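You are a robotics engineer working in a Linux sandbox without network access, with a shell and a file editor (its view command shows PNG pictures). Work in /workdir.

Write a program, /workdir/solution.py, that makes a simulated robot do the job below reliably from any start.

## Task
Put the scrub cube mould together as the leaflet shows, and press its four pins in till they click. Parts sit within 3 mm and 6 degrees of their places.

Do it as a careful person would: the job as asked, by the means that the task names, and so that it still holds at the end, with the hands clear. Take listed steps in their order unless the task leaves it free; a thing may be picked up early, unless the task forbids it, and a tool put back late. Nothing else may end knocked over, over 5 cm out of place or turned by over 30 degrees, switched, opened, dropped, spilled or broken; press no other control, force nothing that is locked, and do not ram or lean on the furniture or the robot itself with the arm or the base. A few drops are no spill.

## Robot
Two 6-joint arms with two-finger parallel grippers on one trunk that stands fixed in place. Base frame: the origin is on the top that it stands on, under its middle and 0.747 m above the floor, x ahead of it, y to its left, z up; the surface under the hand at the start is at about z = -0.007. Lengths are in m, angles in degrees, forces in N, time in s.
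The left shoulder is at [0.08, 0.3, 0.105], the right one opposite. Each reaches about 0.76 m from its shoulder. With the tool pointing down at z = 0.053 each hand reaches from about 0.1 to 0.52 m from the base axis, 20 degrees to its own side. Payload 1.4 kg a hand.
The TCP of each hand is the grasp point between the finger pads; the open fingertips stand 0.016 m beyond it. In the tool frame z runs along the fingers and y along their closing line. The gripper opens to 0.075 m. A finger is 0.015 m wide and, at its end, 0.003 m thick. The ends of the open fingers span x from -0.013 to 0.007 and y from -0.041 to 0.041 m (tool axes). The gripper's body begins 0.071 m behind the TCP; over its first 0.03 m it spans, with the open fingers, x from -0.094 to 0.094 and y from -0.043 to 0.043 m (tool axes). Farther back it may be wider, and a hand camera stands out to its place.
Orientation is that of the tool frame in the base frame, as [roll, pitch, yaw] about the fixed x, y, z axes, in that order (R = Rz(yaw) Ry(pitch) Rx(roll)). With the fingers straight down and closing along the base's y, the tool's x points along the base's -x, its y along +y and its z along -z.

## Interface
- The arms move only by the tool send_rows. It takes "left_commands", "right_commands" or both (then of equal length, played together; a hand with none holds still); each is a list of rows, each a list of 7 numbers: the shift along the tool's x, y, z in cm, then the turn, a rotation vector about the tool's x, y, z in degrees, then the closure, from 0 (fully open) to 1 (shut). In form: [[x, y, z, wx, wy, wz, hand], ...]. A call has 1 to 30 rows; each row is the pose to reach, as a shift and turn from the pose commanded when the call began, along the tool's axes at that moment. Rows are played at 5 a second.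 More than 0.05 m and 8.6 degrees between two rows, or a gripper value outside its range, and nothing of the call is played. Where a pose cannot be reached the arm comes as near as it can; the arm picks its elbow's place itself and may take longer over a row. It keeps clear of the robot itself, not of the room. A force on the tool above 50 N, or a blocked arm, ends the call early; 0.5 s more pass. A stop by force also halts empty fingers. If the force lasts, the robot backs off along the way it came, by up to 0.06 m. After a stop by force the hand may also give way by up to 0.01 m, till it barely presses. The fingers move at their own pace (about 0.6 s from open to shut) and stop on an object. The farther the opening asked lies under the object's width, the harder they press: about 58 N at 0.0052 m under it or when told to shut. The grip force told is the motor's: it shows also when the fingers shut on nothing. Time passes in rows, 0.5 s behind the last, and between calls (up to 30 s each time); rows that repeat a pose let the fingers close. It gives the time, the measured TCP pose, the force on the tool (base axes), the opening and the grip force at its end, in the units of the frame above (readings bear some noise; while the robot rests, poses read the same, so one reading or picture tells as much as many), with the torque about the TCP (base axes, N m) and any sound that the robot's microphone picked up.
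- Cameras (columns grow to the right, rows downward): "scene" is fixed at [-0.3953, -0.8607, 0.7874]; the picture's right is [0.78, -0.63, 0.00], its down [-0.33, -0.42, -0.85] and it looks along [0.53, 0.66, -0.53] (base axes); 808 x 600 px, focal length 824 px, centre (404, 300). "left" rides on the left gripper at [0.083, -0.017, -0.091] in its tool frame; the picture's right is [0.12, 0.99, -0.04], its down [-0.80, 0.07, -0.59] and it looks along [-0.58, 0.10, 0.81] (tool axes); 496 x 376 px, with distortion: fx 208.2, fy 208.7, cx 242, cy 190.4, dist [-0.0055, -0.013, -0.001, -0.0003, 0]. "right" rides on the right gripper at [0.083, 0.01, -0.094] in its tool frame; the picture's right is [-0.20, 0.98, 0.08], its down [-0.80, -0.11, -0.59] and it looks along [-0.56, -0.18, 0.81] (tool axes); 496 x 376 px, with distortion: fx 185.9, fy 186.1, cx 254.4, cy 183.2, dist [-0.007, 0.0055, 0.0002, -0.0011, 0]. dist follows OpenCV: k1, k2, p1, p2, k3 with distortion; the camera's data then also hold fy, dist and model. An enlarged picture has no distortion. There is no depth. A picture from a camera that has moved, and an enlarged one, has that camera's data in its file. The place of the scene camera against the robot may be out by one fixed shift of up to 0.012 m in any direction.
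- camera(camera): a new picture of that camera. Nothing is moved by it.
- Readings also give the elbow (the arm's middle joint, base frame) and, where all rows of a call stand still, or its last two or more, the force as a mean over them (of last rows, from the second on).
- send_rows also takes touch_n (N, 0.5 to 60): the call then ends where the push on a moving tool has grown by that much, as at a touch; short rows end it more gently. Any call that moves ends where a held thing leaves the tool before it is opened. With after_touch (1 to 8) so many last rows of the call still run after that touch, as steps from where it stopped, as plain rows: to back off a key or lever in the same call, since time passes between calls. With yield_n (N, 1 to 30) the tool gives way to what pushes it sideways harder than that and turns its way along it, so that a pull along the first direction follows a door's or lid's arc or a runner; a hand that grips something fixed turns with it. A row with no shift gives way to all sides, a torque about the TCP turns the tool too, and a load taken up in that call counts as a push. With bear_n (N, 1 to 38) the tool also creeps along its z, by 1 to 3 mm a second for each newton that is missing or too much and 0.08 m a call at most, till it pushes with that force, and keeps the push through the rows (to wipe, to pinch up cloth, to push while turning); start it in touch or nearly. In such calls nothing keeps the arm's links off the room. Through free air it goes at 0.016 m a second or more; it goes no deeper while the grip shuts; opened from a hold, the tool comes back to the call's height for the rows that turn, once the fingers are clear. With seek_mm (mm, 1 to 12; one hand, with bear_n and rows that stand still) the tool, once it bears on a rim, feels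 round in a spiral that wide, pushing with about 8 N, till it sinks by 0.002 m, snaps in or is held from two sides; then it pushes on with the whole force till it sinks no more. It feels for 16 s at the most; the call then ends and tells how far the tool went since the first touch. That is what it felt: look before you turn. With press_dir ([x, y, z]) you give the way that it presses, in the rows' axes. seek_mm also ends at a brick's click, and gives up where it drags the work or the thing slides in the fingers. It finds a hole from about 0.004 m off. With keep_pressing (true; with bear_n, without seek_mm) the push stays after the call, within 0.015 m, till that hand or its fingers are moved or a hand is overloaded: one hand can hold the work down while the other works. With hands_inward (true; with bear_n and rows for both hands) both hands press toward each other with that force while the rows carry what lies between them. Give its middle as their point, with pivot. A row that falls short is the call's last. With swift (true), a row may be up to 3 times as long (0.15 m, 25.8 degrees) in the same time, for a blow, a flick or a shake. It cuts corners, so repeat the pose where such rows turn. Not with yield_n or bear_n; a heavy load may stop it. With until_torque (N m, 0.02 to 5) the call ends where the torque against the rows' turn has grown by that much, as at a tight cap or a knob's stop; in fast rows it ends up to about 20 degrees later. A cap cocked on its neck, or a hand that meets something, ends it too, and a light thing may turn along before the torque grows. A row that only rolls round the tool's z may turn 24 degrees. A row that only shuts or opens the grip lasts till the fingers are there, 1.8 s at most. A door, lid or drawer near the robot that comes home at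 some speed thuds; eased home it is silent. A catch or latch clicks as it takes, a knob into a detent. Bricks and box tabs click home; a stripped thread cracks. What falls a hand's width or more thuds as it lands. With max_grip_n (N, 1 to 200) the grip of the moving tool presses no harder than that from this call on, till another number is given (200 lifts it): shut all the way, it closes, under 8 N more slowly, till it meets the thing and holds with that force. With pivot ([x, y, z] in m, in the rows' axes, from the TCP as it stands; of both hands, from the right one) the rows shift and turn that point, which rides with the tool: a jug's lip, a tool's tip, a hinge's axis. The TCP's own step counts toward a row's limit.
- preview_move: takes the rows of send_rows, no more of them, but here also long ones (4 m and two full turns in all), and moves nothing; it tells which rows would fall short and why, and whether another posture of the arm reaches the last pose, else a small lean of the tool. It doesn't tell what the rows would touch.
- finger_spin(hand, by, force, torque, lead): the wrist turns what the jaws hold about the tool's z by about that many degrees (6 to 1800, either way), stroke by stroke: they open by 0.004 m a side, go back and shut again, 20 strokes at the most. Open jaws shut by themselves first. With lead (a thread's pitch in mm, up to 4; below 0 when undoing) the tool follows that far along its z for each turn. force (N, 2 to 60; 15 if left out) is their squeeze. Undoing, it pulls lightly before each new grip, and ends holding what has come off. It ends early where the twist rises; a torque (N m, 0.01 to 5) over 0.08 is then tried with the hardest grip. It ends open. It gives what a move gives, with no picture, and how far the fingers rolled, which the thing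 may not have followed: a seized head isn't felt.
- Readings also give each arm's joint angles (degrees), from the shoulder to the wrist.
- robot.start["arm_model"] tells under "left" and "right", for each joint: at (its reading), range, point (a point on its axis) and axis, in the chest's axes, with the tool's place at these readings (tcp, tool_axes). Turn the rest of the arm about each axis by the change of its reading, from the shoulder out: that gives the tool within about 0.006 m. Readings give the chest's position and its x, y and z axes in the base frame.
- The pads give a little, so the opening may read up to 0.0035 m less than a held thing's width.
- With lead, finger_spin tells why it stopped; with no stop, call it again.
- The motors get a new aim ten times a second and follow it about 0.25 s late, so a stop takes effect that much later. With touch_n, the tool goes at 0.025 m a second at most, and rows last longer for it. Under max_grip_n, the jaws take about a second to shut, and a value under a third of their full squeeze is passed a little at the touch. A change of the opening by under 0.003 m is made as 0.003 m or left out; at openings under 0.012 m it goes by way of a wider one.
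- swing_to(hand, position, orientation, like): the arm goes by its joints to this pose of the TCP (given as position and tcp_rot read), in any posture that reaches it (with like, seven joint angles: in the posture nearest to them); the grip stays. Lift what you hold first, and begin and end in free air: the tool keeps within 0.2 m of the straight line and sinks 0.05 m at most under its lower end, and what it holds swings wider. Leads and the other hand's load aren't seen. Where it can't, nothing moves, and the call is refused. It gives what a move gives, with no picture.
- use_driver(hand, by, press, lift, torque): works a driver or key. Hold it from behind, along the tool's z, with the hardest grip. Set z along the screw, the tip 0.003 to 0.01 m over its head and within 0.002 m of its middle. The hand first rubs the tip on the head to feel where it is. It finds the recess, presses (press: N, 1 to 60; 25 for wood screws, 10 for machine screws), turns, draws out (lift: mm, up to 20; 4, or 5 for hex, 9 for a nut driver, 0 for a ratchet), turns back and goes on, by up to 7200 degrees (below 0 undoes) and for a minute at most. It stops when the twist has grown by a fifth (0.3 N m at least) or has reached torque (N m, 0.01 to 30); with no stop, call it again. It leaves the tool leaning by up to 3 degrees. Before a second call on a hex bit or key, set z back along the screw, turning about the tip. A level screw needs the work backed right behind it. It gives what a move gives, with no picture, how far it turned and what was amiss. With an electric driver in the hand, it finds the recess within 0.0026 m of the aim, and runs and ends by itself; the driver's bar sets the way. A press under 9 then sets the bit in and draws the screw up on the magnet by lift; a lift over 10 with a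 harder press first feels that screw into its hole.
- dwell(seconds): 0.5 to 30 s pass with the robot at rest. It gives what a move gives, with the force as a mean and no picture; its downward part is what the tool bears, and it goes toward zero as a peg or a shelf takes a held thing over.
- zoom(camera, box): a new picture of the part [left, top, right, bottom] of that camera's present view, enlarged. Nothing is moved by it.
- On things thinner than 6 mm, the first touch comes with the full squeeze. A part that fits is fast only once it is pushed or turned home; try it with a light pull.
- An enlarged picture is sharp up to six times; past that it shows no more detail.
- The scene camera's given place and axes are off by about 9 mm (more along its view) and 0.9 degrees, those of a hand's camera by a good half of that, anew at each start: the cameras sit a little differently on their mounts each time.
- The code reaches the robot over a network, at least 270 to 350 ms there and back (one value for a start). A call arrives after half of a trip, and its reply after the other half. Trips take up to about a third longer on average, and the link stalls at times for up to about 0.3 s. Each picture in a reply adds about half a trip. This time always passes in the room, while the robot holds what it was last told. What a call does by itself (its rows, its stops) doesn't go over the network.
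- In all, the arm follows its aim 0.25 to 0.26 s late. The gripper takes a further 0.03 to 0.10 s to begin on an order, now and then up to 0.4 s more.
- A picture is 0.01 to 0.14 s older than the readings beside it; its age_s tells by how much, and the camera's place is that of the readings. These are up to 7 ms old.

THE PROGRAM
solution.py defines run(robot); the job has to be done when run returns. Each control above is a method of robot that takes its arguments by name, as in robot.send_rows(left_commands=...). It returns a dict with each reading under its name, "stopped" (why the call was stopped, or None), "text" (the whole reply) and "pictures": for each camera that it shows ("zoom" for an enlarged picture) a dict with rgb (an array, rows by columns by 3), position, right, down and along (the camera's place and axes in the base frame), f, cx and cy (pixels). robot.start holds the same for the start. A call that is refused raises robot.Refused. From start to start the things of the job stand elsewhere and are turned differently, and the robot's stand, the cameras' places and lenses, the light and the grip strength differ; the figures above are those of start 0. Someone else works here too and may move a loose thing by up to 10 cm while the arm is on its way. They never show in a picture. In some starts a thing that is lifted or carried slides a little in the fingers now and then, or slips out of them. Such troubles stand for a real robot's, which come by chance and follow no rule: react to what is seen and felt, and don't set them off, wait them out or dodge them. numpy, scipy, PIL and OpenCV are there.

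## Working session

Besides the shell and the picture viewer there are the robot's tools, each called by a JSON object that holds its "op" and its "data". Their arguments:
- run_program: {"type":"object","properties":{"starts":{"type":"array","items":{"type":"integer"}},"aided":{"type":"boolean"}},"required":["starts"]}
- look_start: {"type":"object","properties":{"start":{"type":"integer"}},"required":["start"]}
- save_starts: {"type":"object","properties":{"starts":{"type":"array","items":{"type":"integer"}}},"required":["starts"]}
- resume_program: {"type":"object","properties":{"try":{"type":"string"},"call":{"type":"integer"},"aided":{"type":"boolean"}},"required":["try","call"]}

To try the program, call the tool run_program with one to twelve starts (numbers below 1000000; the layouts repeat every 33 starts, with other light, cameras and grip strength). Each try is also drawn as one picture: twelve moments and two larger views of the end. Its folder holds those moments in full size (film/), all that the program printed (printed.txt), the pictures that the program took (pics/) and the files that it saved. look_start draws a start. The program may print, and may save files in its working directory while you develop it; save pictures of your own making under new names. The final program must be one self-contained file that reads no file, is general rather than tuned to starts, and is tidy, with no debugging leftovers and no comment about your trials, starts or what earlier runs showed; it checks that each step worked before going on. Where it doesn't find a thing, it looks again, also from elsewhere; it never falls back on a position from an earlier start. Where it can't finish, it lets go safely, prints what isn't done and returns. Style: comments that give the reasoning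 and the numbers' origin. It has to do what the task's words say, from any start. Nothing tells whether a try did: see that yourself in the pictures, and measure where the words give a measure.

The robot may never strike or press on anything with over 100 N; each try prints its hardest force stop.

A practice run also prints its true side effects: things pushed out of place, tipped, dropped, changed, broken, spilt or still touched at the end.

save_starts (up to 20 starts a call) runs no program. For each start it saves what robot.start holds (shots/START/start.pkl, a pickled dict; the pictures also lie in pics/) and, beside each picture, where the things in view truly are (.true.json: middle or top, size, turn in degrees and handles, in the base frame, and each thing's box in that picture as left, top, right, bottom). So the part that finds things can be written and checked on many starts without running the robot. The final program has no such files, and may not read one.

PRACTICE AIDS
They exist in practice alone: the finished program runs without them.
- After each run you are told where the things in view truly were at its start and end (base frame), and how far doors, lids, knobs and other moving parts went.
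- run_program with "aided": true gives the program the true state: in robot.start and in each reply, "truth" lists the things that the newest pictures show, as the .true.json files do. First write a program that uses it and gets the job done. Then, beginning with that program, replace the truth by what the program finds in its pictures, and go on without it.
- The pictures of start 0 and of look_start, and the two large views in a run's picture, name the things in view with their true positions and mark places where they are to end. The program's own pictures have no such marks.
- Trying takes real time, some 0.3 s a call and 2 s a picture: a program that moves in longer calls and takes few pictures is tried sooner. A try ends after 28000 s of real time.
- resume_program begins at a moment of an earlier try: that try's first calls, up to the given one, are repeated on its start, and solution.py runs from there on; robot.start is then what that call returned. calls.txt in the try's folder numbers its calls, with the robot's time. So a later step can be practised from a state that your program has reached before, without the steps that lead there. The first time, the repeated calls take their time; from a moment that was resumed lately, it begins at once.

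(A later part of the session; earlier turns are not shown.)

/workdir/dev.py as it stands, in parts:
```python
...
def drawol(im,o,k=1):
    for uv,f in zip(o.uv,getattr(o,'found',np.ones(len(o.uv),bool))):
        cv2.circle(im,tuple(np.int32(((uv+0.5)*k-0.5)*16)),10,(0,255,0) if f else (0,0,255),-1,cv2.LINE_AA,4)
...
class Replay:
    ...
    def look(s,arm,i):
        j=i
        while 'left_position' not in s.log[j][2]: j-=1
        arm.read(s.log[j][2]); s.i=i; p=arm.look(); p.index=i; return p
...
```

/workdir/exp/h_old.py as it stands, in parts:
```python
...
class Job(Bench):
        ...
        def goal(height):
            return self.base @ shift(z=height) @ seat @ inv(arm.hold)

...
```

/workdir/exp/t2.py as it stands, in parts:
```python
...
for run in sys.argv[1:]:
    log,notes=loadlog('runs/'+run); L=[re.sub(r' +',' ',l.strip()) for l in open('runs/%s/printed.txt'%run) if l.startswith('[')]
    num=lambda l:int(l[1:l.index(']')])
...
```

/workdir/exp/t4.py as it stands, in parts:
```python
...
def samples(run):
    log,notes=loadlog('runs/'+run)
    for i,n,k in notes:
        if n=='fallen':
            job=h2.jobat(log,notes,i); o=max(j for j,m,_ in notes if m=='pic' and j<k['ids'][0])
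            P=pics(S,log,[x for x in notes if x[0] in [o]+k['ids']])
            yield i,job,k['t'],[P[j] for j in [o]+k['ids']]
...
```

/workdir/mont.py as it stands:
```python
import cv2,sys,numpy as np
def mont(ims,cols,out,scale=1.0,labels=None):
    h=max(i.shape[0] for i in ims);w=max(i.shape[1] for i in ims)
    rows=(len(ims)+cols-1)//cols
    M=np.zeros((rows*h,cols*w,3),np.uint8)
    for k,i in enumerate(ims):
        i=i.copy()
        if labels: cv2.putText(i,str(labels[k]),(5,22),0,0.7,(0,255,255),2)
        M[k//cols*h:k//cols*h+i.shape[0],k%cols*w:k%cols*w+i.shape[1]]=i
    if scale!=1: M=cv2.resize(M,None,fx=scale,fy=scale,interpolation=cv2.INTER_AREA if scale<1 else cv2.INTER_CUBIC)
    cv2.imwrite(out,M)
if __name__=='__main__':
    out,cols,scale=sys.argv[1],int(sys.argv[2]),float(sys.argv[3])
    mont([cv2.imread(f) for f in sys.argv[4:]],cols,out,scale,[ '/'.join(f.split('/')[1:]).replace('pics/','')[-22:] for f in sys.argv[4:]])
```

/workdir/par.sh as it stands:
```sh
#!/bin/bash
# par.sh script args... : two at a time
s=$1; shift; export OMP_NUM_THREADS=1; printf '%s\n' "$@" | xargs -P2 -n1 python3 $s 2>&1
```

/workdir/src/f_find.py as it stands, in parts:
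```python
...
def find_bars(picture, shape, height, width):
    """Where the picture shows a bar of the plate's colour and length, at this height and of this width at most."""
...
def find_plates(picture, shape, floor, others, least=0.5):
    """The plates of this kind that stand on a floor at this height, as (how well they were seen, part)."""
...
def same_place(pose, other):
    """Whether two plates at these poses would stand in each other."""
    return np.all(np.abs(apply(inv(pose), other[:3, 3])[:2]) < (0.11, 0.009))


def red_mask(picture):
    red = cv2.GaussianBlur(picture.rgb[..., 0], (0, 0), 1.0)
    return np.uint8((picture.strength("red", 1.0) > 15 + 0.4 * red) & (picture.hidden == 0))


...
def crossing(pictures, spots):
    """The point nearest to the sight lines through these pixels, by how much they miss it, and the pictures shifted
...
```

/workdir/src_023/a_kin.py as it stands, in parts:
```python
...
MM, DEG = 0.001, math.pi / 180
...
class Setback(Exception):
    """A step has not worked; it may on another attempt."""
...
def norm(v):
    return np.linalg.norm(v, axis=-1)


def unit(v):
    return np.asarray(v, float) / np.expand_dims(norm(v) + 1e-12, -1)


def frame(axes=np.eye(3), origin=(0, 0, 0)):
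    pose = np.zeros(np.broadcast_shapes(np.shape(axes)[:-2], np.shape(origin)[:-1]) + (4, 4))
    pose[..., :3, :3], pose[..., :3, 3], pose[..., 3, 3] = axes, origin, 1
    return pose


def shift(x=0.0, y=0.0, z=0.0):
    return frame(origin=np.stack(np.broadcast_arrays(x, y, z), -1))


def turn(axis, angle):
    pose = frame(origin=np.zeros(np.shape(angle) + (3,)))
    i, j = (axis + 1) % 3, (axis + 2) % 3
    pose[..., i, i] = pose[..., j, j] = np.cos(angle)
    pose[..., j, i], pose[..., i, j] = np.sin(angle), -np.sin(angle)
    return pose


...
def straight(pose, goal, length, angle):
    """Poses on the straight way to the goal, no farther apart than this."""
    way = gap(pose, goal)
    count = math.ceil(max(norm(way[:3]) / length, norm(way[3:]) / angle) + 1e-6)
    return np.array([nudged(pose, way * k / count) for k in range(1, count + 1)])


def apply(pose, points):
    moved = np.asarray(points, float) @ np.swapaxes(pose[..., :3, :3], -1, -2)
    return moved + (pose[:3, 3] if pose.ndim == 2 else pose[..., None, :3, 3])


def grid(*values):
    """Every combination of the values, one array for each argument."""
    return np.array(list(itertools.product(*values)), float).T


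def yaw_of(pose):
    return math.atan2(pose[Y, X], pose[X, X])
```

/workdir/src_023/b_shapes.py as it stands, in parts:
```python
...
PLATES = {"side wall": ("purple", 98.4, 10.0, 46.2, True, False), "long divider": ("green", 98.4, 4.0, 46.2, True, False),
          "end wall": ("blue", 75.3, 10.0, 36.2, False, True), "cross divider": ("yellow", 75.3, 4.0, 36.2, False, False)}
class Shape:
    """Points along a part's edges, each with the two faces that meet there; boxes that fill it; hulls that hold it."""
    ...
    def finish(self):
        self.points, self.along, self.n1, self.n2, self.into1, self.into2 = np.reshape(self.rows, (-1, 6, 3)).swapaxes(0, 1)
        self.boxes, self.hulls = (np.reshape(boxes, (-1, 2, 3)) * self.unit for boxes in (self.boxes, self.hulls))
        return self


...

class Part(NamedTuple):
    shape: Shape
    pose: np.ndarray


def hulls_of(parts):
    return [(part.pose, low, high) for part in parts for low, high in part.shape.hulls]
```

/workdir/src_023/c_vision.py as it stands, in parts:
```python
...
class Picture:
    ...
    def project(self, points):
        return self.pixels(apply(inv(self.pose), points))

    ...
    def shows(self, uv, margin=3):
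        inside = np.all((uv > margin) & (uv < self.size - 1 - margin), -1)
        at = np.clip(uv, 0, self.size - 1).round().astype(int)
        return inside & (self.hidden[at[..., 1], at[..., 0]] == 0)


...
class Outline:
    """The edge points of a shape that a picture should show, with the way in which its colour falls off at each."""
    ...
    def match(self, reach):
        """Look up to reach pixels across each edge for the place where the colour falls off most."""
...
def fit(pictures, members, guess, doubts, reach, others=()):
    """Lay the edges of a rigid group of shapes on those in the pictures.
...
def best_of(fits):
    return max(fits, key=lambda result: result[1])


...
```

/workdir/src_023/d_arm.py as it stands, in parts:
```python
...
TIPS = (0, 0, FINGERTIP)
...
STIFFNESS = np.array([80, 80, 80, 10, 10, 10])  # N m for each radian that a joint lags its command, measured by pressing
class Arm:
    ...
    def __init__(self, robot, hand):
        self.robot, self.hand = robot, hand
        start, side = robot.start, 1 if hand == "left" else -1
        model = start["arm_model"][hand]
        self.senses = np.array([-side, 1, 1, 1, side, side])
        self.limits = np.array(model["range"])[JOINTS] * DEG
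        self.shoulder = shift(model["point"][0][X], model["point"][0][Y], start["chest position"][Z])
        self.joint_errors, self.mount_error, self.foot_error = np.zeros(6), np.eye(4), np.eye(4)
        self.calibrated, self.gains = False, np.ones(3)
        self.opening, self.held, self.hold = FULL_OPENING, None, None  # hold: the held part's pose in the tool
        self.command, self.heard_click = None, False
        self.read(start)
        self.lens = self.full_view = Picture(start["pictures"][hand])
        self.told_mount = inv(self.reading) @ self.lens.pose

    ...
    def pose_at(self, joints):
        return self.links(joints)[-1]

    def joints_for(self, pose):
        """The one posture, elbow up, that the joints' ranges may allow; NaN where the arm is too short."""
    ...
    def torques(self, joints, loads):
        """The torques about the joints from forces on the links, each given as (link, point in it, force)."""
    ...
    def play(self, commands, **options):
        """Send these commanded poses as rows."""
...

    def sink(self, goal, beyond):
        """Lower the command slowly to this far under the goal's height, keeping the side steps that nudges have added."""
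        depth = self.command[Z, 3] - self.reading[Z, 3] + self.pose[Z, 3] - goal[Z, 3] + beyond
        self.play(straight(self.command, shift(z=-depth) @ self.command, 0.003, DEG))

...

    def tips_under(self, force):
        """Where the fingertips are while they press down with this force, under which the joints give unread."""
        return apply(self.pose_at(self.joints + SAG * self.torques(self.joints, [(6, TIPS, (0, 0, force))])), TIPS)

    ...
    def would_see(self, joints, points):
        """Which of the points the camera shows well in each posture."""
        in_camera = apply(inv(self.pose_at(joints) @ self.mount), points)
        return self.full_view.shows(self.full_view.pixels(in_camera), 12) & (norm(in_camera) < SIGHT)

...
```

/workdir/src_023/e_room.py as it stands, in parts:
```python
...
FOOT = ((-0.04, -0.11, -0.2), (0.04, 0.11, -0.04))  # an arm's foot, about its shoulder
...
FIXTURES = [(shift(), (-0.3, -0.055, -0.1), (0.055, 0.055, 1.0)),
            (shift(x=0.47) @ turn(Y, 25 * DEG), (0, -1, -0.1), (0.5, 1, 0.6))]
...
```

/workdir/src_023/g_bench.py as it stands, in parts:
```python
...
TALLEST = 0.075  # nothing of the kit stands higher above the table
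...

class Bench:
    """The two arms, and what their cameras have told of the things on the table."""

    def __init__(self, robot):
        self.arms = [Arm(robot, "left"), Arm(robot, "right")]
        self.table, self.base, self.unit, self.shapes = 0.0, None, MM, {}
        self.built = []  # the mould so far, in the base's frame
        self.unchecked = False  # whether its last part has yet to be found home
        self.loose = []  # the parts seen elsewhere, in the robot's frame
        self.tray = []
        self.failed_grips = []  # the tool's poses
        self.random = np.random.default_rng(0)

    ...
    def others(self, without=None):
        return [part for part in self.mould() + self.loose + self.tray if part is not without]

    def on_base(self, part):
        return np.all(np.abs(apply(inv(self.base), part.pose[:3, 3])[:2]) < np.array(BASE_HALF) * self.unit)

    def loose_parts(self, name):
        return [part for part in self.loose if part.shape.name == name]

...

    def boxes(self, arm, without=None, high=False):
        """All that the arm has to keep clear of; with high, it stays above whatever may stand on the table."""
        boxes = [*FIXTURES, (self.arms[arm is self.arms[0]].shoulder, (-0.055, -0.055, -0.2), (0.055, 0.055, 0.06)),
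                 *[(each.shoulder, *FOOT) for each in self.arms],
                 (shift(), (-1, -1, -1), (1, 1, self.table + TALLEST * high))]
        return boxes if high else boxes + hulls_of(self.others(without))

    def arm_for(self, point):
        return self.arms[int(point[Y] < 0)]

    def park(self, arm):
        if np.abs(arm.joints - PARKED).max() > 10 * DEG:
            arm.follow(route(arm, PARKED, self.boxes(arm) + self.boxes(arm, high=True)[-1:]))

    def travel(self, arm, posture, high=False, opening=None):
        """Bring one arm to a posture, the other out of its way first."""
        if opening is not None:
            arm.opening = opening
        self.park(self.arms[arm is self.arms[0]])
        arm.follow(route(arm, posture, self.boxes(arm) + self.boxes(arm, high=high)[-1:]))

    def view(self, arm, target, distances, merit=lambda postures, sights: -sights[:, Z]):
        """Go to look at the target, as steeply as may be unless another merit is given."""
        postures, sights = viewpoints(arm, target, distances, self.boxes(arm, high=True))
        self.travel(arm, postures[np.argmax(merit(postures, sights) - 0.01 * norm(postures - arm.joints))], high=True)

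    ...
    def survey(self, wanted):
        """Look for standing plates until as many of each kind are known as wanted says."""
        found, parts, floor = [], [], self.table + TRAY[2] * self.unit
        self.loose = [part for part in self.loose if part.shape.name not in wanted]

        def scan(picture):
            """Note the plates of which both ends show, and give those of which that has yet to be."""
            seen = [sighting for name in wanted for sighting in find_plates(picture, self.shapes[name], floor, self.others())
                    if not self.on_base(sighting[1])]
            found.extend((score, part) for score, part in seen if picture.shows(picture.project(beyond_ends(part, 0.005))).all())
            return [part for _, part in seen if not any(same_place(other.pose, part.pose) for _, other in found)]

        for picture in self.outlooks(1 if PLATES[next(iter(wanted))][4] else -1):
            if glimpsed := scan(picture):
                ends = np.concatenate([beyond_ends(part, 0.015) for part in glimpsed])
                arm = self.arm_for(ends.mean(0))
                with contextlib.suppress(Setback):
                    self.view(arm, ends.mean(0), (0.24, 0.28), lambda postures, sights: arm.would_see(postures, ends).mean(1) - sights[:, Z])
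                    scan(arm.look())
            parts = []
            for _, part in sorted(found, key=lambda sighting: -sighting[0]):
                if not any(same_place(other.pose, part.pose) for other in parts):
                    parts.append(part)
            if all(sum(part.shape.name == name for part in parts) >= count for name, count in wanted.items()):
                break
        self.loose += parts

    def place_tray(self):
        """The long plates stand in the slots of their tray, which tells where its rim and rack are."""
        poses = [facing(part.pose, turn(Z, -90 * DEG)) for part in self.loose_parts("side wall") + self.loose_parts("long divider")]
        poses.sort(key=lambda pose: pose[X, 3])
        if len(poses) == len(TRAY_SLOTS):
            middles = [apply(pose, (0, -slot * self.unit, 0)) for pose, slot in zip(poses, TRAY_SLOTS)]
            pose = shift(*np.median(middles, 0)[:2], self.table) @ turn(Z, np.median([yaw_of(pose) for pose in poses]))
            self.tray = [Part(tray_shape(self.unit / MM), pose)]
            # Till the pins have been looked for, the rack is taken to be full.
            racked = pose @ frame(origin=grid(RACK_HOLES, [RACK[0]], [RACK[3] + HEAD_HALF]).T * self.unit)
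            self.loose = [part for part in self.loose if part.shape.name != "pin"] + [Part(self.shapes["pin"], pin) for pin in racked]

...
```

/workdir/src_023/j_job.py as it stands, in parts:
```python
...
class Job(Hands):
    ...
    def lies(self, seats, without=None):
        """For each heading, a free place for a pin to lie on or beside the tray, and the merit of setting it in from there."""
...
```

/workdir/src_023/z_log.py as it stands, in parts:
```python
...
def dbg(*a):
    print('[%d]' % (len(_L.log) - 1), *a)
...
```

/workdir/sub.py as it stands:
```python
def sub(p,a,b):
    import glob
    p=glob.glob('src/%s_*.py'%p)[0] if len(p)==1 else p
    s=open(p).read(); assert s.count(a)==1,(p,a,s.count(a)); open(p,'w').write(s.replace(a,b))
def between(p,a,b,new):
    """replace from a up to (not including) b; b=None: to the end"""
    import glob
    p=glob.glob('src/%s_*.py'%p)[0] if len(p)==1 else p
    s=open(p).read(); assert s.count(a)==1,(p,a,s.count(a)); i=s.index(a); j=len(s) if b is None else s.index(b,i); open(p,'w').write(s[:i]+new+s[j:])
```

```bash
cd /workdir && python3 - <<'E'
from sub import *
sub('f','def red_mask(picture):','''FALLEN_DOUBTS = (10, 10, 10, 12, 8, 8)


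def find_fallen(pictures, shape, height, others):
    """The pose of a plate that lies in any way, its middle near this height, in two pictures from different sides; or None."""
    member, fits = [Part(shape, shift(z=-shape.height / 2))], []
    known = np.reshape([middle_of(part) for part in others if part.shape is shape], (-1, 3))
    along, roll = grid(np.arange(-40, 41, 16) * MM, np.arange(0, 360, 45) * DEG)
    for picture in pictures:
        for _, bar in find_bars(picture, shape, height, 1.1 * shape.height)[:3]:
            steps = np.outer((-0.025, 0, 0.025), unit(bar[:3, 3] - picture.pose[:3, 3]))
            guesses = frame(origin=steps[:, None]) @ bar @ shift(x=along) @ turn(X, roll)
            fits += [fit([picture], member, guess, FALLEN_DOUBTS, 10, others) for guess in guesses.reshape(-1, 4, 4)]
    best = None, 0.0
    # One picture leaves the depth unsure and can't tell a tilt toward the camera from one away; the two together can.
    for pose, _ in sorted((each for each in fits if np.all(norm(known - each[0][:3, 3]) > 0.012)), key=lambda each: -each[1])[:30]:
        pose, _ = fit(pictures, member, pose, FALLEN_DOUBTS, 8, others)
        alone = [fit([picture], member, pose, FALLEN_DOUBTS, 3, others)[0] for picture in pictures]
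        point, miss, shifted = crossing(pictures, [picture.project(seen[:3, 3]) for picture, seen in zip(pictures, alone)])
        pose, share = fit(shifted, member, frame(pose[:3, :3], point), FALLEN_DOUBTS, 3, others)
        if miss < 4 * MM and np.all(norm(known - pose[:3, 3]) > 0.012):
            best = best_of([best, (pose @ member[0].pose, share)])
    return best


def middle_of(plate):
    return apply(plate.pose, (0, 0, plate.shape.height / 2))


def red_mask(picture):''')
E
cat > exp/t5.py <<'E'
import sys,time; sys.path.insert(0,'exp'); from t4 import *
S.keep=lambda *a,**k:None
for i,job,t,P in samples(sys.argv[1]):
    shape=job.shapes[t['name']]; c=np.array(t['centre']); t0=time.time()
    pose,share=S.find_fallen(P[1:],shape,job.table+0.03,job.others())
    if pose is None: print(sys.argv[1][9:],i,'none'); continue
    print(sys.argv[1][9:],i,t['name'][:5],'share %.2f'%share,(S.middle_of(S.Part(shape,pose))-c)/MM,'tilt %d/%.0f'%(t['tilt'],np.arccos(pose[2,2])/DEG),'dyaw %.0f'%((S.yaw_of(pose)/DEG-t['yaw']+90)%180-90),'%.0fs'%(time.time()-t0))
    ims=[]
    for p in P[1:]:
        im=bgr(p,2); drawol(im,S.Outline(p,shape,pose,job.others()).match(2.5),2); uv=p.project(c)*2; r=0.24*p.f/np.linalg.norm(p.pose[:3,3]-c)
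        ims.append(cv2.resize(cv2.getRectSubPix(im,(int(2*r),int(2*r)),tuple(uv)),(300,300),interpolation=cv2.INTER_AREA))
    cv2.imwrite('v/f_%s_%d.png'%(sys.argv[1][9:],i),np.hstack(ims))
E
./par.sh exp/t5.py $(cd runs; ls -d 023_*)
```

```text
11 67 side  share 0.88 [-8.8  0.9  0.7] tilt 72/75 dyaw 0 14s
11 111 long  share 0.89 [-7.   2.4 -2. ] tilt 102/101 dyaw -0 14s
12 90 side  share 0.88 [-5.9 -1.4 -6. ] tilt 112/113 dyaw -1 14s
12 112 long  share 0.79 [-6.  -0.  -6.1] tilt 47/50 dyaw -0 12s
12 146 end w share 0.84 [-5.1 -4.5 -4.5] tilt 0/1 dyaw -0 25s
15 98 side  share 0.99 [-191.7 -220.6  -13.2] tilt 87/140 dyaw 45 17s
15 120 long  share 0.85 [-4.8  3.8 -0. ] tilt 0/1 dyaw 0 15s
15 140 long  share 0.92 [-5.6  3.5 -0.8] tilt 90/90 dyaw -0 11s
15 167 end w share 0.82 [-1.8  4.2 -5.7] tilt 94/94 dyaw 0 22s
16 137 long  share 0.83 [ 3.8 -1.5 -7.3] tilt 0/0 dyaw -0 18s
16 161 end w share 1.00 [ -46.5 -211.5  -17.8] tilt 85/3 dyaw 42 26s
16 183 end w share 0.79 [-1.2 -5.2 -5.3] tilt 65/63 dyaw 0 20s
16 204 cross share 1.00 [ -13.4 -201.8   -9. ] tilt 91/9 dyaw -84 20s
17 100 side  share 0.85 [-15.4   0.2  -1.8] tilt 82/83 dyaw -1 19s
17 120 long  share 0.74 [-15.2  -0.5  -1.3] tilt 0/0 dyaw -1 11s
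17 144 long  share 0.90 [-15.1  -1.5   1.2] tilt 93/92 dyaw -0 15s
17 171 end w share 0.87 [-39.2  -0.6   2.3] tilt 1/48 dyaw -0 11s
19 199 end w share 0.85 [-9.7 -2.3 -6.1] tilt 71/70 dyaw 0 28s
19 222 cross share 1.00 [ -41.9 -224.5  -52.9] tilt 90/12 dyaw 82 13s
19 247 none
21 190 end w share 0.76 [ 0.6 -4.8 -2.7] tilt 82/82 dyaw -0 24s
21 210 cross share 0.77 [ 5.1 -1.1 -1.3] tilt 9/25 dyaw -0 22s
21 231 cross share 0.95 [ 0.2 -2.1 -1.8] tilt 90/89 dyaw 1 17s
7 170 long  share 0.97 [ -39.3 -277.2   -7.8] tilt 0/173 dyaw 1 15s
7 206 end w share 0.88 [-5.1 -5.1 -3.5] tilt 65/64 dyaw -1 34s
7 232 end w share 0.91 [  61.5 -256.8  -52.5] tilt 91/84 dyaw -64 16s
7 256 cross share 0.94 [-2.8 -6.5  1.1] tilt 5/5 dyaw -1 12s
8 214 cross share 0.97 [ 3.8 -0.5 -6.6] tilt 29/28 dyaw -0 18s
8 242 cross share 0.96 [ 2.2 -0.2 -4.1] tilt 97/96 dyaw 1 24s
8 269 cross share 0.90 [ 5.3  1.7 -8. ] tilt 90/90 dyaw -0 19s
9 299 cross share 0.76 [ 1.8  1.4 -9.4] tilt 20/19 dyaw 1 26s
9 325 cross share 0.91 [ 4.   0.5 -4.4] tilt 0/1 dyaw -0 16s
9 349 cross share 0.98 [ -40.9 -183.1  -54.7] tilt 79/40 dyaw -39 12s
```

```bash
cd /workdir && python3 - <<'E'
from sub import *
between('f','FALLEN_DOUBTS = ','def red_mask','''FALLEN_DOUBTS = (10, 10, 10, 12, 8, 8)


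def centred(shape):
    """A plate in the frame of its middle, about which a fit turns it best."""
    return Part(shape, shift(z=-shape.height / 2))


def is_new(picture, shape, middle, others):
    """Whether a plate with its middle at this pose is mostly in the picture, and is none of the others."""
    known = [apply(part.pose, (0, 0, shape.height / 2)) for part in others if part.shape is shape]
    shown = picture.shows(picture.project(apply(middle @ centred(shape).pose, shape.points)))
    return shown.mean() > 0.6 and all(norm(point - middle[:3, 3]) > 0.015 for point in known)


def fallen_guesses(picture, shape, height, others):
    """Likely poses, the best first, for the middle of a plate that lies in any way at about this height."""
    along, roll = grid(np.arange(-40, 41, 16) * MM, np.arange(0, 360, 45) * DEG)
    fits = []
    for _, bar in find_bars(picture, shape, height, 1.1 * shape.height):
        for step in np.outer((-0.025, 0, 0.025), unit(bar[:3, 3] - picture.pose[:3, 3])):
            guesses = frame(origin=step) @ bar @ shift(x=along) @ turn(X, roll)
            fits += [fit([picture], [centred(shape)], guess, FALLEN_DOUBTS, 10, others) for guess in guesses]
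    return [pose for pose, share in sorted(fits, key=lambda result: -result[1]) if share > 0.5 and is_new(picture, shape, pose, others)]


def find_fallen(pictures, shape, height, others):
    """The pose of such a plate, or None. One picture can't tell a tilt toward the camera from one away; two can."""
    members, best = [centred(shape)], (None, 0.6)
    for pose in itertools.chain(*(fallen_guesses(picture, shape, height, others)[:20] for picture in pictures)):
        pose, _ = fit(pictures, members, pose, FALLEN_DOUBTS, 8, others)
        alone = [fit([picture], members, pose, FALLEN_DOUBTS, 3, others)[0] for picture in pictures]
        point, miss, shifted = crossing(pictures, [picture.project(seen[:3, 3]) for picture, seen in zip(pictures, alone)])
        pose, share = fit(shifted, members, frame(pose[:3, :3], point), FALLEN_DOUBTS, 3, others)
        if miss < 4 * MM and any(is_new(picture, shape, pose, others) for picture in pictures):
            best = best_of([best, (pose @ members[0].pose, share)])
    dbg("  fallen", shape.name, "%.2f" % best[1], *(() if best[0] is None else (best[0][:3, 3] / MM, best[0][Z, :3])))
    return best[0]


''')
sub('exp/t5.py','pose,share=S.find_fallen(P[1:],shape,job.table+0.03,job.others())','''msg=[]; S.dbg=lambda *a:msg.append(a)
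    st=[(round(s,2),int(norm(S.apply(p.pose,(0,0,shape.height/2))-c)/MM)) for s,p in S.find_plates(P[0],shape,job.table+5*MM,job.others()) if not any(S.same_place(o.pose,p.pose) for o in job.loose) and not job.on_base(p)]
    g=S.fallen_guesses(P[0],shape,job.table+0.03,job.others()); g='outlook %s standing %s'%(int(norm(g[0][:3,3]-c)/MM) if g else None,[(float(a),b) for a,b in st])
    pose=S.find_fallen(P[1:],shape,job.table+0.03,job.others()); share=float(msg[-1][2])''')
sub('exp/t5.py',"'%.0fs'%(time.time()-t0))","g)")
E
./par.sh exp/t5.py $(cd runs; ls -d 023_*)
```

```text
Traceback (most recent call last):
  File "/workdir/exp/t5.py", line 10, in <module>
    print(sys.argv[1][9:],i,t['name'][:5],'share %.2f'%share,(S.middle_of(S.Part(shape,pose))-c)/MM,'tilt %d/%.0f'%(t['tilt'],np.arccos(pose[2,2])/DEG),'dyaw %.0f'%((S.yaw_of(pose)/DEG-t['yaw']+90)%180-90),g)
                                                              ^^^^^^^^^^^
AttributeError: module 'sol' has no attribute 'middle_of'
Traceback (most recent call last):
  File "/workdir/exp/t5.py", line 10, in <module>
    print(sys.argv[1][9:],i,t['name'][:5],'share %.2f'%share,(S.middle_of(S.Part(shape,pose))-c)/MM,'tilt %d/%.0f'%(t['tilt'],np.arccos(pose[2,2])/DEG),'dyaw %.0f'%((S.yaw_of(pose)/DEG-t['yaw']+90)%180-90),g)
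                                                              ^^^^^^^^^^^
AttributeError: module 'sol' has no attribute 'middle_of'
Traceback (most recent call last):
  File "/workdir/exp/t5.py", line 10, in <module>
    print(sys.argv[1][9:],i,t['name'][:5],'share %.2f'%share,(S.middle_of(S.Part(shape,pose))-c)/MM,'tilt %d/%.0f'%(t['tilt'],np.arccos(pose[2,2])/DEG),'dyaw %.0f'%((S.yaw_of(pose)/DEG-t['yaw']+90)%180-90),g)
                                                              ^^^^^^^^^^^
AttributeError: module 'sol' has no attribute 'middle_of'
Traceback (most recent call last):
  File "/workdir/exp/t5.py", line 10, in <module>
    print(sys.argv[1][9:],i,t['name'][:5],'share %.2f'%share,(S.middle_of(S.Part(shape,pose))-c)/MM,'tilt %d/%.0f'%(t['tilt'],np.arccos(pose[2,2])/DEG),'dyaw %.0f'%((S.yaw_of(pose)/DEG-t['yaw']+90)%180-90),g)
                                                              ^^^^^^^^^^^
AttributeError: module 'sol' has no attribute 'middle_of'
Traceback (most recent call last):
  File "/workdir/exp/t5.py", line 10, in <module>
    print(sys.argv[1][9:],i,t['name'][:5],'share %.2f'%share,(S.middle_of(S.Part(shape,pose))-c)/MM,'tilt %d/%.0f'%(t['tilt'],np.arccos(pose[2,2])/DEG),'dyaw %.0f'%((S.yaw_of(pose)/DEG-t['yaw']+90)%180-90),g)
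                                                              ^^^^^^^^^^^
AttributeError: module 'sol' has no attribute 'middle_of'
Traceback (most recent call last):
  File "/workdir/exp/t5.py", line 10, in <module>
    print(sys.argv[1][9:],i,t['name'][:5],'share %.2f'%share,(S.middle_of(S.Part(shape,pose))-c)/MM,'tilt %d/%.0f'%(t['tilt'],np.arccos(pose[2,2])/DEG),'dyaw %.0f'%((S.yaw_of(pose)/DEG-t['yaw']+90)%180-90),g)
                                                              ^^^^^^^^^^^
AttributeError: module 'sol' has no attribute 'middle_of'
Traceback (most recent call last):
  File "/workdir/exp/t5.py", line 10, in <module>
    print(sys.argv[1][9:],i,t['name'][:5],'share %.2f'%share,(S.middle_of(S.Part(shape,pose))-c)/MM,'tilt %d/%.0f'%(t['tilt'],np.arccos(pose[2,2])/DEG),'dyaw %.0f'%((S.yaw_of(pose)/DEG-t['yaw']+90)%180-90),g)
                                                              ^^^^^^^^^^^
AttributeError: module 'sol' has no attribute 'middle_of'
Traceback (most recent call last):
  File "/workdir/exp/t5.py", line 10, in <module>
    print(sys.argv[1][9:],i,t['name'][:5],'share %.2f'%share,(S.middle_of(S.Part(shape,pose))-c)/MM,'tilt %d/%.0f'%(t['tilt'],np.arccos(pose[2,2])/DEG),'dyaw %.0f'%((S.yaw_of(pose)/DEG-t['yaw']+90)%180-90),g)
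                                                              ^^^^^^^^^^^
AttributeError: module 'sol' has no attribute 'middle_of'
Traceback (most recent call last):
  File "/workdir/exp/t5.py", line 10, in <module>
    print(sys.argv[1][9:],i,t['name'][:5],'share %.2f'%share,(S.middle_of(S.Part(shape,pose))-c)/MM,'tilt %d/%.0f'%(t['tilt'],np.arccos(pose[2,2])/DEG),'dyaw %.0f'%((S.yaw_of(pose)/DEG-t['yaw']+90)%180-90),g)
                                                              ^^^^^^^^^^^
AttributeError: module 'sol' has no attribute 'middle_of'
Traceback (most recent call last):
  File "/workdir/exp/t5.py", line 10, in <module>
    print(sys.argv[1][9:],i,t['name'][:5],'share %.2f'%share,(S.middle_of(S.Part(shape,pose))-c)/MM,'tilt %d/%.0f'%(t['tilt'],np.arccos(pose[2,2])/DEG),'dyaw %.0f'%((S.yaw_of(pose)/DEG-t['yaw']+90)%180-90),g)
                                                              ^^^^^^^^^^^
AttributeError: module 'sol' has no attribute 'middle_of'
```

```bash
cd /workdir && sed -i 's/S.middle_of(S.Part(shape,pose))/S.apply(pose,(0,0,shape.height\/2))/' exp/t5.py && ./par.sh exp/t5.py $(cd runs; ls -d 023_*) | tail -40
```

```text
11 67 side  share 0.88 [-8.8  0.9  0.7] tilt 72/75 dyaw 0 outlook 7 standing []
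11 111 long  share 0.89 [-7.   2.4 -2. ] tilt 102/101 dyaw -0 outlook 6 standing []
12 90 side  share 0.88 [-5.9 -1.4 -6. ] tilt 112/113 dyaw -1 outlook 8 standing []
12 112 long  share 0.80 [-5.7 -0.2 -6.3] tilt 47/51 dyaw -0 outlook 3 standing []
12 146 end w share 0.84 [-5.1 -4.5 -4.5] tilt 0/1 dyaw -0 outlook 9 standing []
15 98 side  share 0.98 [-187.1 -168.2  -14.3] tilt 87/139 dyaw 45 outlook 225 standing []
15 120 long  share 0.85 [-4.8  3.8 -0. ] tilt 0/1 dyaw 0 outlook 61 standing [(1.36, 16)]
15 140 long  share 0.92 [-5.6  3.5 -0.8] tilt 90/91 dyaw -0 outlook 12 standing [(1.45, 179)]
15 167 end w share 0.82 [-1.8  4.2 -5.7] tilt 94/94 dyaw 0 outlook 264 standing []
17 100 side  share 0.85 [-15.4   0.2  -1.8] tilt 82/83 dyaw -1 outlook 140 standing []
17 120 long  share 0.74 [-15.2  -0.5  -1.3] tilt 0/0 dyaw -1 outlook None standing []
17 144 long  share 0.90 [-15.1  -1.5   1.2] tilt 93/92 dyaw -0 outlook 13 standing []
17 171 end w share 0.87 [-39.2  -0.6   2.3] tilt 1/48 dyaw -0 outlook None standing []
16 137 long  share 0.83 [ 3.8 -1.5 -7.3] tilt 0/0 dyaw -0 outlook 87 standing []
16 161 end w share 0.79 [ -45.1 -227.3  -25.4] tilt 85/2 dyaw 43 outlook 14 standing []
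16 183 end w share 0.79 [-1.2 -5.2 -5.3] tilt 65/63 dyaw 0 outlook 8 standing []
16 204 cross share 1.00 [ -13.4 -201.8   -9. ] tilt 91/9 dyaw -84 outlook 5 standing []
19 199 end w share 0.85 [-9.7 -2.3 -6.1] tilt 71/70 dyaw 0 outlook 11 standing []
19 222 cross share 1.00 [ -41.9 -224.5  -52.9] tilt 90/12 dyaw 82 outlook 208 standing []
19 247 none
21 190 end w share 0.76 [ 0.6 -4.8 -2.7] tilt 82/82 dyaw -0 outlook 6 standing []
21 210 cross share 0.77 [ 5.1 -1.1 -1.3] tilt 9/25 dyaw -0 outlook 24 standing [(1.79, 7)]
21 231 cross share 0.95 [ 0.2 -2.1 -1.8] tilt 90/89 dyaw 1 outlook 3 standing [(1.67, 63)]
7 170 long  share 0.97 [ -39.3 -277.2   -7.8] tilt 0/173 dyaw 1 outlook 282 standing [(1.83, 2)]
7 206 end w share 0.88 [-5.1 -5.1 -3.5] tilt 65/64 dyaw -1 outlook None standing []
7 232 end w share 0.91 [  61.5 -256.8  -52.5] tilt 91/84 dyaw -64 outlook 3 standing []
7 256 cross share 0.94 [-2.8 -6.5  1.1] tilt 5/5 dyaw -1 outlook 286 standing []
8 214 cross share 0.97 [ 3.8 -0.5 -6.6] tilt 29/28 dyaw -0 outlook 509 standing []
8 242 cross share 0.96 [ 2.2 -0.2 -4.1] tilt 97/96 dyaw 1 outlook 148 standing []
8 269 cross share 0.90 [ 5.3  1.7 -8. ] tilt 90/90 dyaw -0 outlook 9 standing []
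9 299 cross share 0.76 [ 1.9  1.3 -9.3] tilt 20/19 dyaw 1 outlook 127 standing []
9 325 cross share 0.91 [ 4.   0.5 -4.4] tilt 0/1 dyaw -0 outlook 108 standing []
9 349 cross share 0.98 [ -40.9 -183.1  -54.7] tilt 79/40 dyaw -39 outlook 111 standing []
```

```bash
cd /workdir && python3 - <<'E'
from sub import *
sub('f','''    shown = picture.shows(picture.project(apply(middle @ centred(shape).pose, shape.points)))
    return shown.mean() > 0.6 and all(''','''    # In full view, about half of a shape's edge points show.
    shown = len(Outline(picture, shape, middle @ centred(shape).pose, others).uv) / len(shape.points)
    return shown > 0.27 and all(''')
sub('f','if miss < 4 * MM and any(is_new','if miss < 4 * MM and all(is_new')
E
./par.sh exp/t5.py $(cd runs; ls -d 023_*) | tail -40 | cut -d' ' -f1-20 | sed 's/standing.*//'
```

```text
11 67 side  share 0.88 [-8.8  0.9  0.7] tilt 72/75 dyaw 0 outlook 7 
11 111 long  share 0.89 [-7.   2.4 -2. ] tilt 102/101 dyaw -0 outlook 6 
12 90 side  share 0.88 [-5.9 -1.4 -6. ] tilt 112/113 dyaw -1 outlook 8 
12 112 long  share 0.80 [-5.7 -0.2 -6.3] tilt 47/51 dyaw -0 outlook 6 
12 146 end w share 0.84 [-5.1 -4.5 -4.5] tilt 0/1 dyaw -0 outlook 8 
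15 98 side  share 0.84 [-3.7  5.1 -6.1] tilt 87/88 dyaw 0 outlook 7 
15 120 long  share 0.85 [-4.8  3.8 -0. ] tilt 0/1 dyaw 0 outlook 92 
15 140 long  share 0.92 [-5.6  3.5 -0.8] tilt 90/90 dyaw -0 outlook 5 
15 167 end w share 0.82 [-1.8  4.2 -5.7] tilt 94/94 dyaw 0 outlook 13 
16 137 long  share 0.83 [ 3.8 -1.5 -7.3] tilt 0/0 dyaw -0 outlook 76 
16 161 end w share 0.74 [ 0.1 -4.9 -5.7] tilt 85/85 dyaw -0 outlook 14 
16 183 end w share 0.79 [-1.2 -5.2 -5.3] tilt 65/63 dyaw 0 outlook 8 
16 204 cross share 0.94 [ 2.6 -3.5 -4.5] tilt 91/90 dyaw 0 outlook 5 
17 100 side  share 0.85 [-15.4   0.2  -1.8] tilt 82/83 dyaw -1 outlook 15 
17 120 long  share 0.74 [-15.2  -0.5  -1.3] tilt 0/0 dyaw -1 outlook None 
17 144 long  share 0.90 [-15.1  -1.5   1.2] tilt 93/92 dyaw -0 outlook 13 
17 171 none
19 199 end w share 0.85 [-9.7 -2.3 -6.1] tilt 71/70 dyaw 0 outlook 11 
19 222 cross share 0.94 [-5.9 -2.1 -8.6] tilt 90/91 dyaw -0 outlook 206 
19 247 none
21 190 end w share 0.76 [ 0.6 -4.8 -2.7] tilt 82/82 dyaw -0 outlook 6 
21 210 cross share 0.77 [ 5.1 -1.1 -1.3] tilt 9/25 dyaw -0 outlook 24 
21 231 cross share 0.95 [ 0.2 -2.1 -1.8] tilt 90/89 dyaw 1 outlook 3 
7 170 long  share 0.84 [-1.7 -2.1 -2.3] tilt 0/1 dyaw -1 outlook 262 
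7 206 end w share 0.88 [-5.1 -5.1 -3.5] tilt 65/64 dyaw -1 outlook None 
7 232 end w share 0.84 [-1.1 -3.8  1.5] tilt 91/91 dyaw -0 outlook 3 
7 256 cross share 0.94 [-2.8 -6.5  1.1] tilt 5/5 dyaw -1 outlook 286 
8 214 cross share 0.97 [ 3.8 -0.5 -6.6] tilt 29/28 dyaw -0 outlook 509 
8 242 cross share 0.96 [ 2.2 -0.2 -4.1] tilt 97/96 dyaw 1 outlook 107 
8 269 cross share 0.90 [ 5.3  1.7 -8. ] tilt 90/90 dyaw -0 outlook 9 
9 299 cross share 0.76 [ 1.9  1.3 -9.3] tilt 20/19 dyaw 1 outlook 274 
9 325 cross share 0.91 [ 4.   0.5 -4.4] tilt 0/1 dyaw -0 outlook 108 
9 349 cross share 0.68 [-20.3 104.3 -54.6] tilt 79/25 dyaw 3 outlook 111 
```

```bash
cd /workdir && python3 - <<'E'
from sub import *
sub('f','return shown > 0.27 and','return shown > 0.2 and')
# ---- shapes
sub('b','''class Part(NamedTuple):''','''def hand_shape():
    """Boxes round a hand and its wrist, in the tool's frame, with 10 mm to spare for the arms' disagreement."""
    shape = Shape("hand", None, 1.0)
    shape.boxes = shape.hulls = [[(-35, -40, -12), (17, 40, 26)], [(-65, -48, -35), (17, 48, -12)],
                                 [(-102, -60, -130), (21, 60, -35)], [(-10, -55, -300), (116, 55, -60)]]
    return shape.finish()


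class Part(NamedTuple):''')
# ---- arm
sub('d','''        self.command, self.heard_click = None, False
''','''        self.command, self.heard_click = None, False
        self.failures = []  # the tool's poses at which work on the present part has failed
''')
between('d','    def sink(','    def tips_under','''    def sink(self, goal, beyond, up=(0, 0, 1)):
        """Lower the command slowly to this far under the goal's height, keeping the side steps that nudges have added."""
        depth = self.command[Z, 3] - self.reading[Z, 3] + self.pose[Z, 3] - goal[Z, 3] + beyond
        self.play(straight(self.command, shift(*np.multiply(up, -depth / up[Z])) @ self.command, 0.003, DEG))

    def push(self, command, forces, point=TIPS):
        """Command the soft joints so far beyond this pose that this point of the tool presses down with each force in turn."""
        joints = self.joints_for(command)
        lead = self.torques(joints, [(6, point, (0, 0, -1))]) / STIFFNESS
        self.play(self.pose_at(np.clip(joints + np.outer(forces, lead), *(self.limits + (DEG, -DEG)).T)))

    def relax(self):
        """Stop pressing on anything."""
        self.play(straight(self.command, self.reading, 0.012, 4 * DEG))

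''')
# ---- bench
sub('g','''        self.failed_grips = []  # the tool's poses
''','''        self.handing = False  # whether both arms are at work, to hand a plate over
''')
between('g','    def boxes(','    def arm_for','''    def other(self, arm):
        return self.arms[arm is self.arms[0]]

    def other_hand(self, arm):
        return [Part(hand_shape(), self.other(arm).pose)] * self.handing

    def boxes(self, arm, without=None, high=False):
        """All that the arm has to keep clear of; with high, it stays above whatever may stand on the table."""
        other = self.other(arm)
        boxes = [*FIXTURES, (other.shoulder, (-0.055, -0.055, -0.2), (0.055, 0.055, 0.06)),
                 *[(each.shoulder, *FOOT) for each in self.arms], *hulls_of(self.other_hand(arm))]
        if self.handing and other.held is not None and without is None:
            boxes += hulls_of([Part(other.held, other.pose @ other.hold)])
        boxes.append((shift(), (-1, -1, -1), (1, 1, self.table + TALLEST * high)))
        return boxes if high else boxes + hulls_of(self.others(without))

''')
sub('g','''        self.park(self.arms[arm is self.arms[0]])
''','''        if not self.handing:
            self.park(self.other(arm))
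''')
sub('g','''        for picture in self.outlooks(1 if PLATES[next(iter(wanted))][4] else -1):
''','''        for picture in itertools.islice(self.outlooks(tray_side(next(iter(wanted)))), self.thoroughness):
''')
sub('g','''class Bench:
''','''def tray_side(name):
    return 1 if PLATES[name][4] else -1


class Bench:
''')
sub('g','''    def place_tray(self):''','''    def examine_plate(self, arm, shape, middle):
        """Look from both its sides at a plate that has its middle near this pose, and give it as it lies."""
        points, pictures = apply(middle @ centred(shape).pose, shape.points[::25]), []
        for side in np.outer((-1, 1), unit(np.cross(middle[:3, X], (0, 0, 1)))):
            self.view(arm, middle[:3, 3], (0.2, 0.24, 0.28),
                      lambda postures, sights: np.minimum(sights @ side, 0.4) - sights[:, Z] + arm.would_see(postures, points).mean(1))
            pictures.append(arm.look())
        pose = find_fallen(pictures, shape, middle[Z, 3], self.others() + self.other_hand(arm))
        if pose is None:
            raise Setback(f"the {shape.name} can't be made out")
        return Part(shape, pose)

    def survey_fallen(self, name, count):
        """Look for plates that lie anyhow, first between their tray and the mould, until this many loose ones are known."""
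        shape, outlooks = self.shapes[name], self.outlooks(tray_side(name) / 2)
        while len(self.loose_parts(name)) < count and (picture := next(outlooks, None)):
            for middle in fallen_guesses(picture, shape, self.table + 0.03, self.others())[:1]:
                with contextlib.suppress(Setback):
                    self.loose.append(self.examine_plate(self.arm_for(middle[:3, 3]), shape, middle))

    def place_tray(self):''')
E
python3 - <<'E'
import sys,glob; sys.path.insert(0,'/workdir'); import os; os.chdir('/workdir')
from dev import *
# how many pictures did the plate surveys need?
for run in sorted(glob.glob('runs/02[13]_*')):
    L=[l for l in open(run+'/printed.txt') if l.startswith('[')]
    out=[];cur=set()
    for l in L:
        if '  plate ' in l: cur.add(l[1:l.index(']')])
        elif 'MOVE' in l and cur: out.append(len(cur)); cur=set()
    print(run[5:],out,end='; ')
E
```

```text
021_start1 [2, 2, 1, 1, 1, 1]; 021_start10 [2, 3]; 021_start13 []; 021_start14 [1, 2, 1, 1]; 021_start18 [3, 1]; 021_start2 [2, 1]; 021_start27 [2, 3, 2]; 021_start3 [2, 2, 1, 1]; 021_start5 [2, 2]; 021_start6 [1, 2, 3]; 023_start11 [2]; 023_start12 [1, 2]; 023_start15 [2, 1]; 023_start16 [2, 1]; 023_start17 [3, 2]; 023_start19 [1, 2]; 023_start21 [2, 1]; 023_start7 [1, 3]; 023_start8 [2, 1]; 023_start9 [2, 1]; 
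```

```bash
cd /workdir && diff <(cat src_023/[a-y]_*.py) <(cat src/[a-y]_*.py) | grep -E "^> *(def|class) "; grep -n "thoroughness\|failed_grips" src/*.py | cut -c1-150
```

```text
> def hand_shape():
>     def sink(self, goal, beyond, up=(0, 0, 1)):
>     def push(self, command, forces, point=TIPS):
>     def relax(self):
> def find_bars(picture, shape, height, width):
> def find_plates(picture, shape, floor, others, least=0.5):
> def centred(shape):
> def is_new(picture, shape, middle, others):
> def fallen_guesses(picture, shape, height, others):
> def find_fallen(pictures, shape, height, others):
> def tray_side(name):
>     def other(self, arm):
>     def other_hand(self, arm):
>     def examine_plate(self, arm, shape, middle):
>     def survey_fallen(self, name, count):
src/g_bench.py:172:        for picture in itertools.islice(self.outlooks(tray_side(next(iter(wanted)))), self.thoroughness):
src/i_hands.py:91:        self.failed_grips.append(part.pose @ grip)
src/i_hands.py:103:        self.failed_grips.pop()
src/j_job.py:32:            for tool in self.failed_grips:
```

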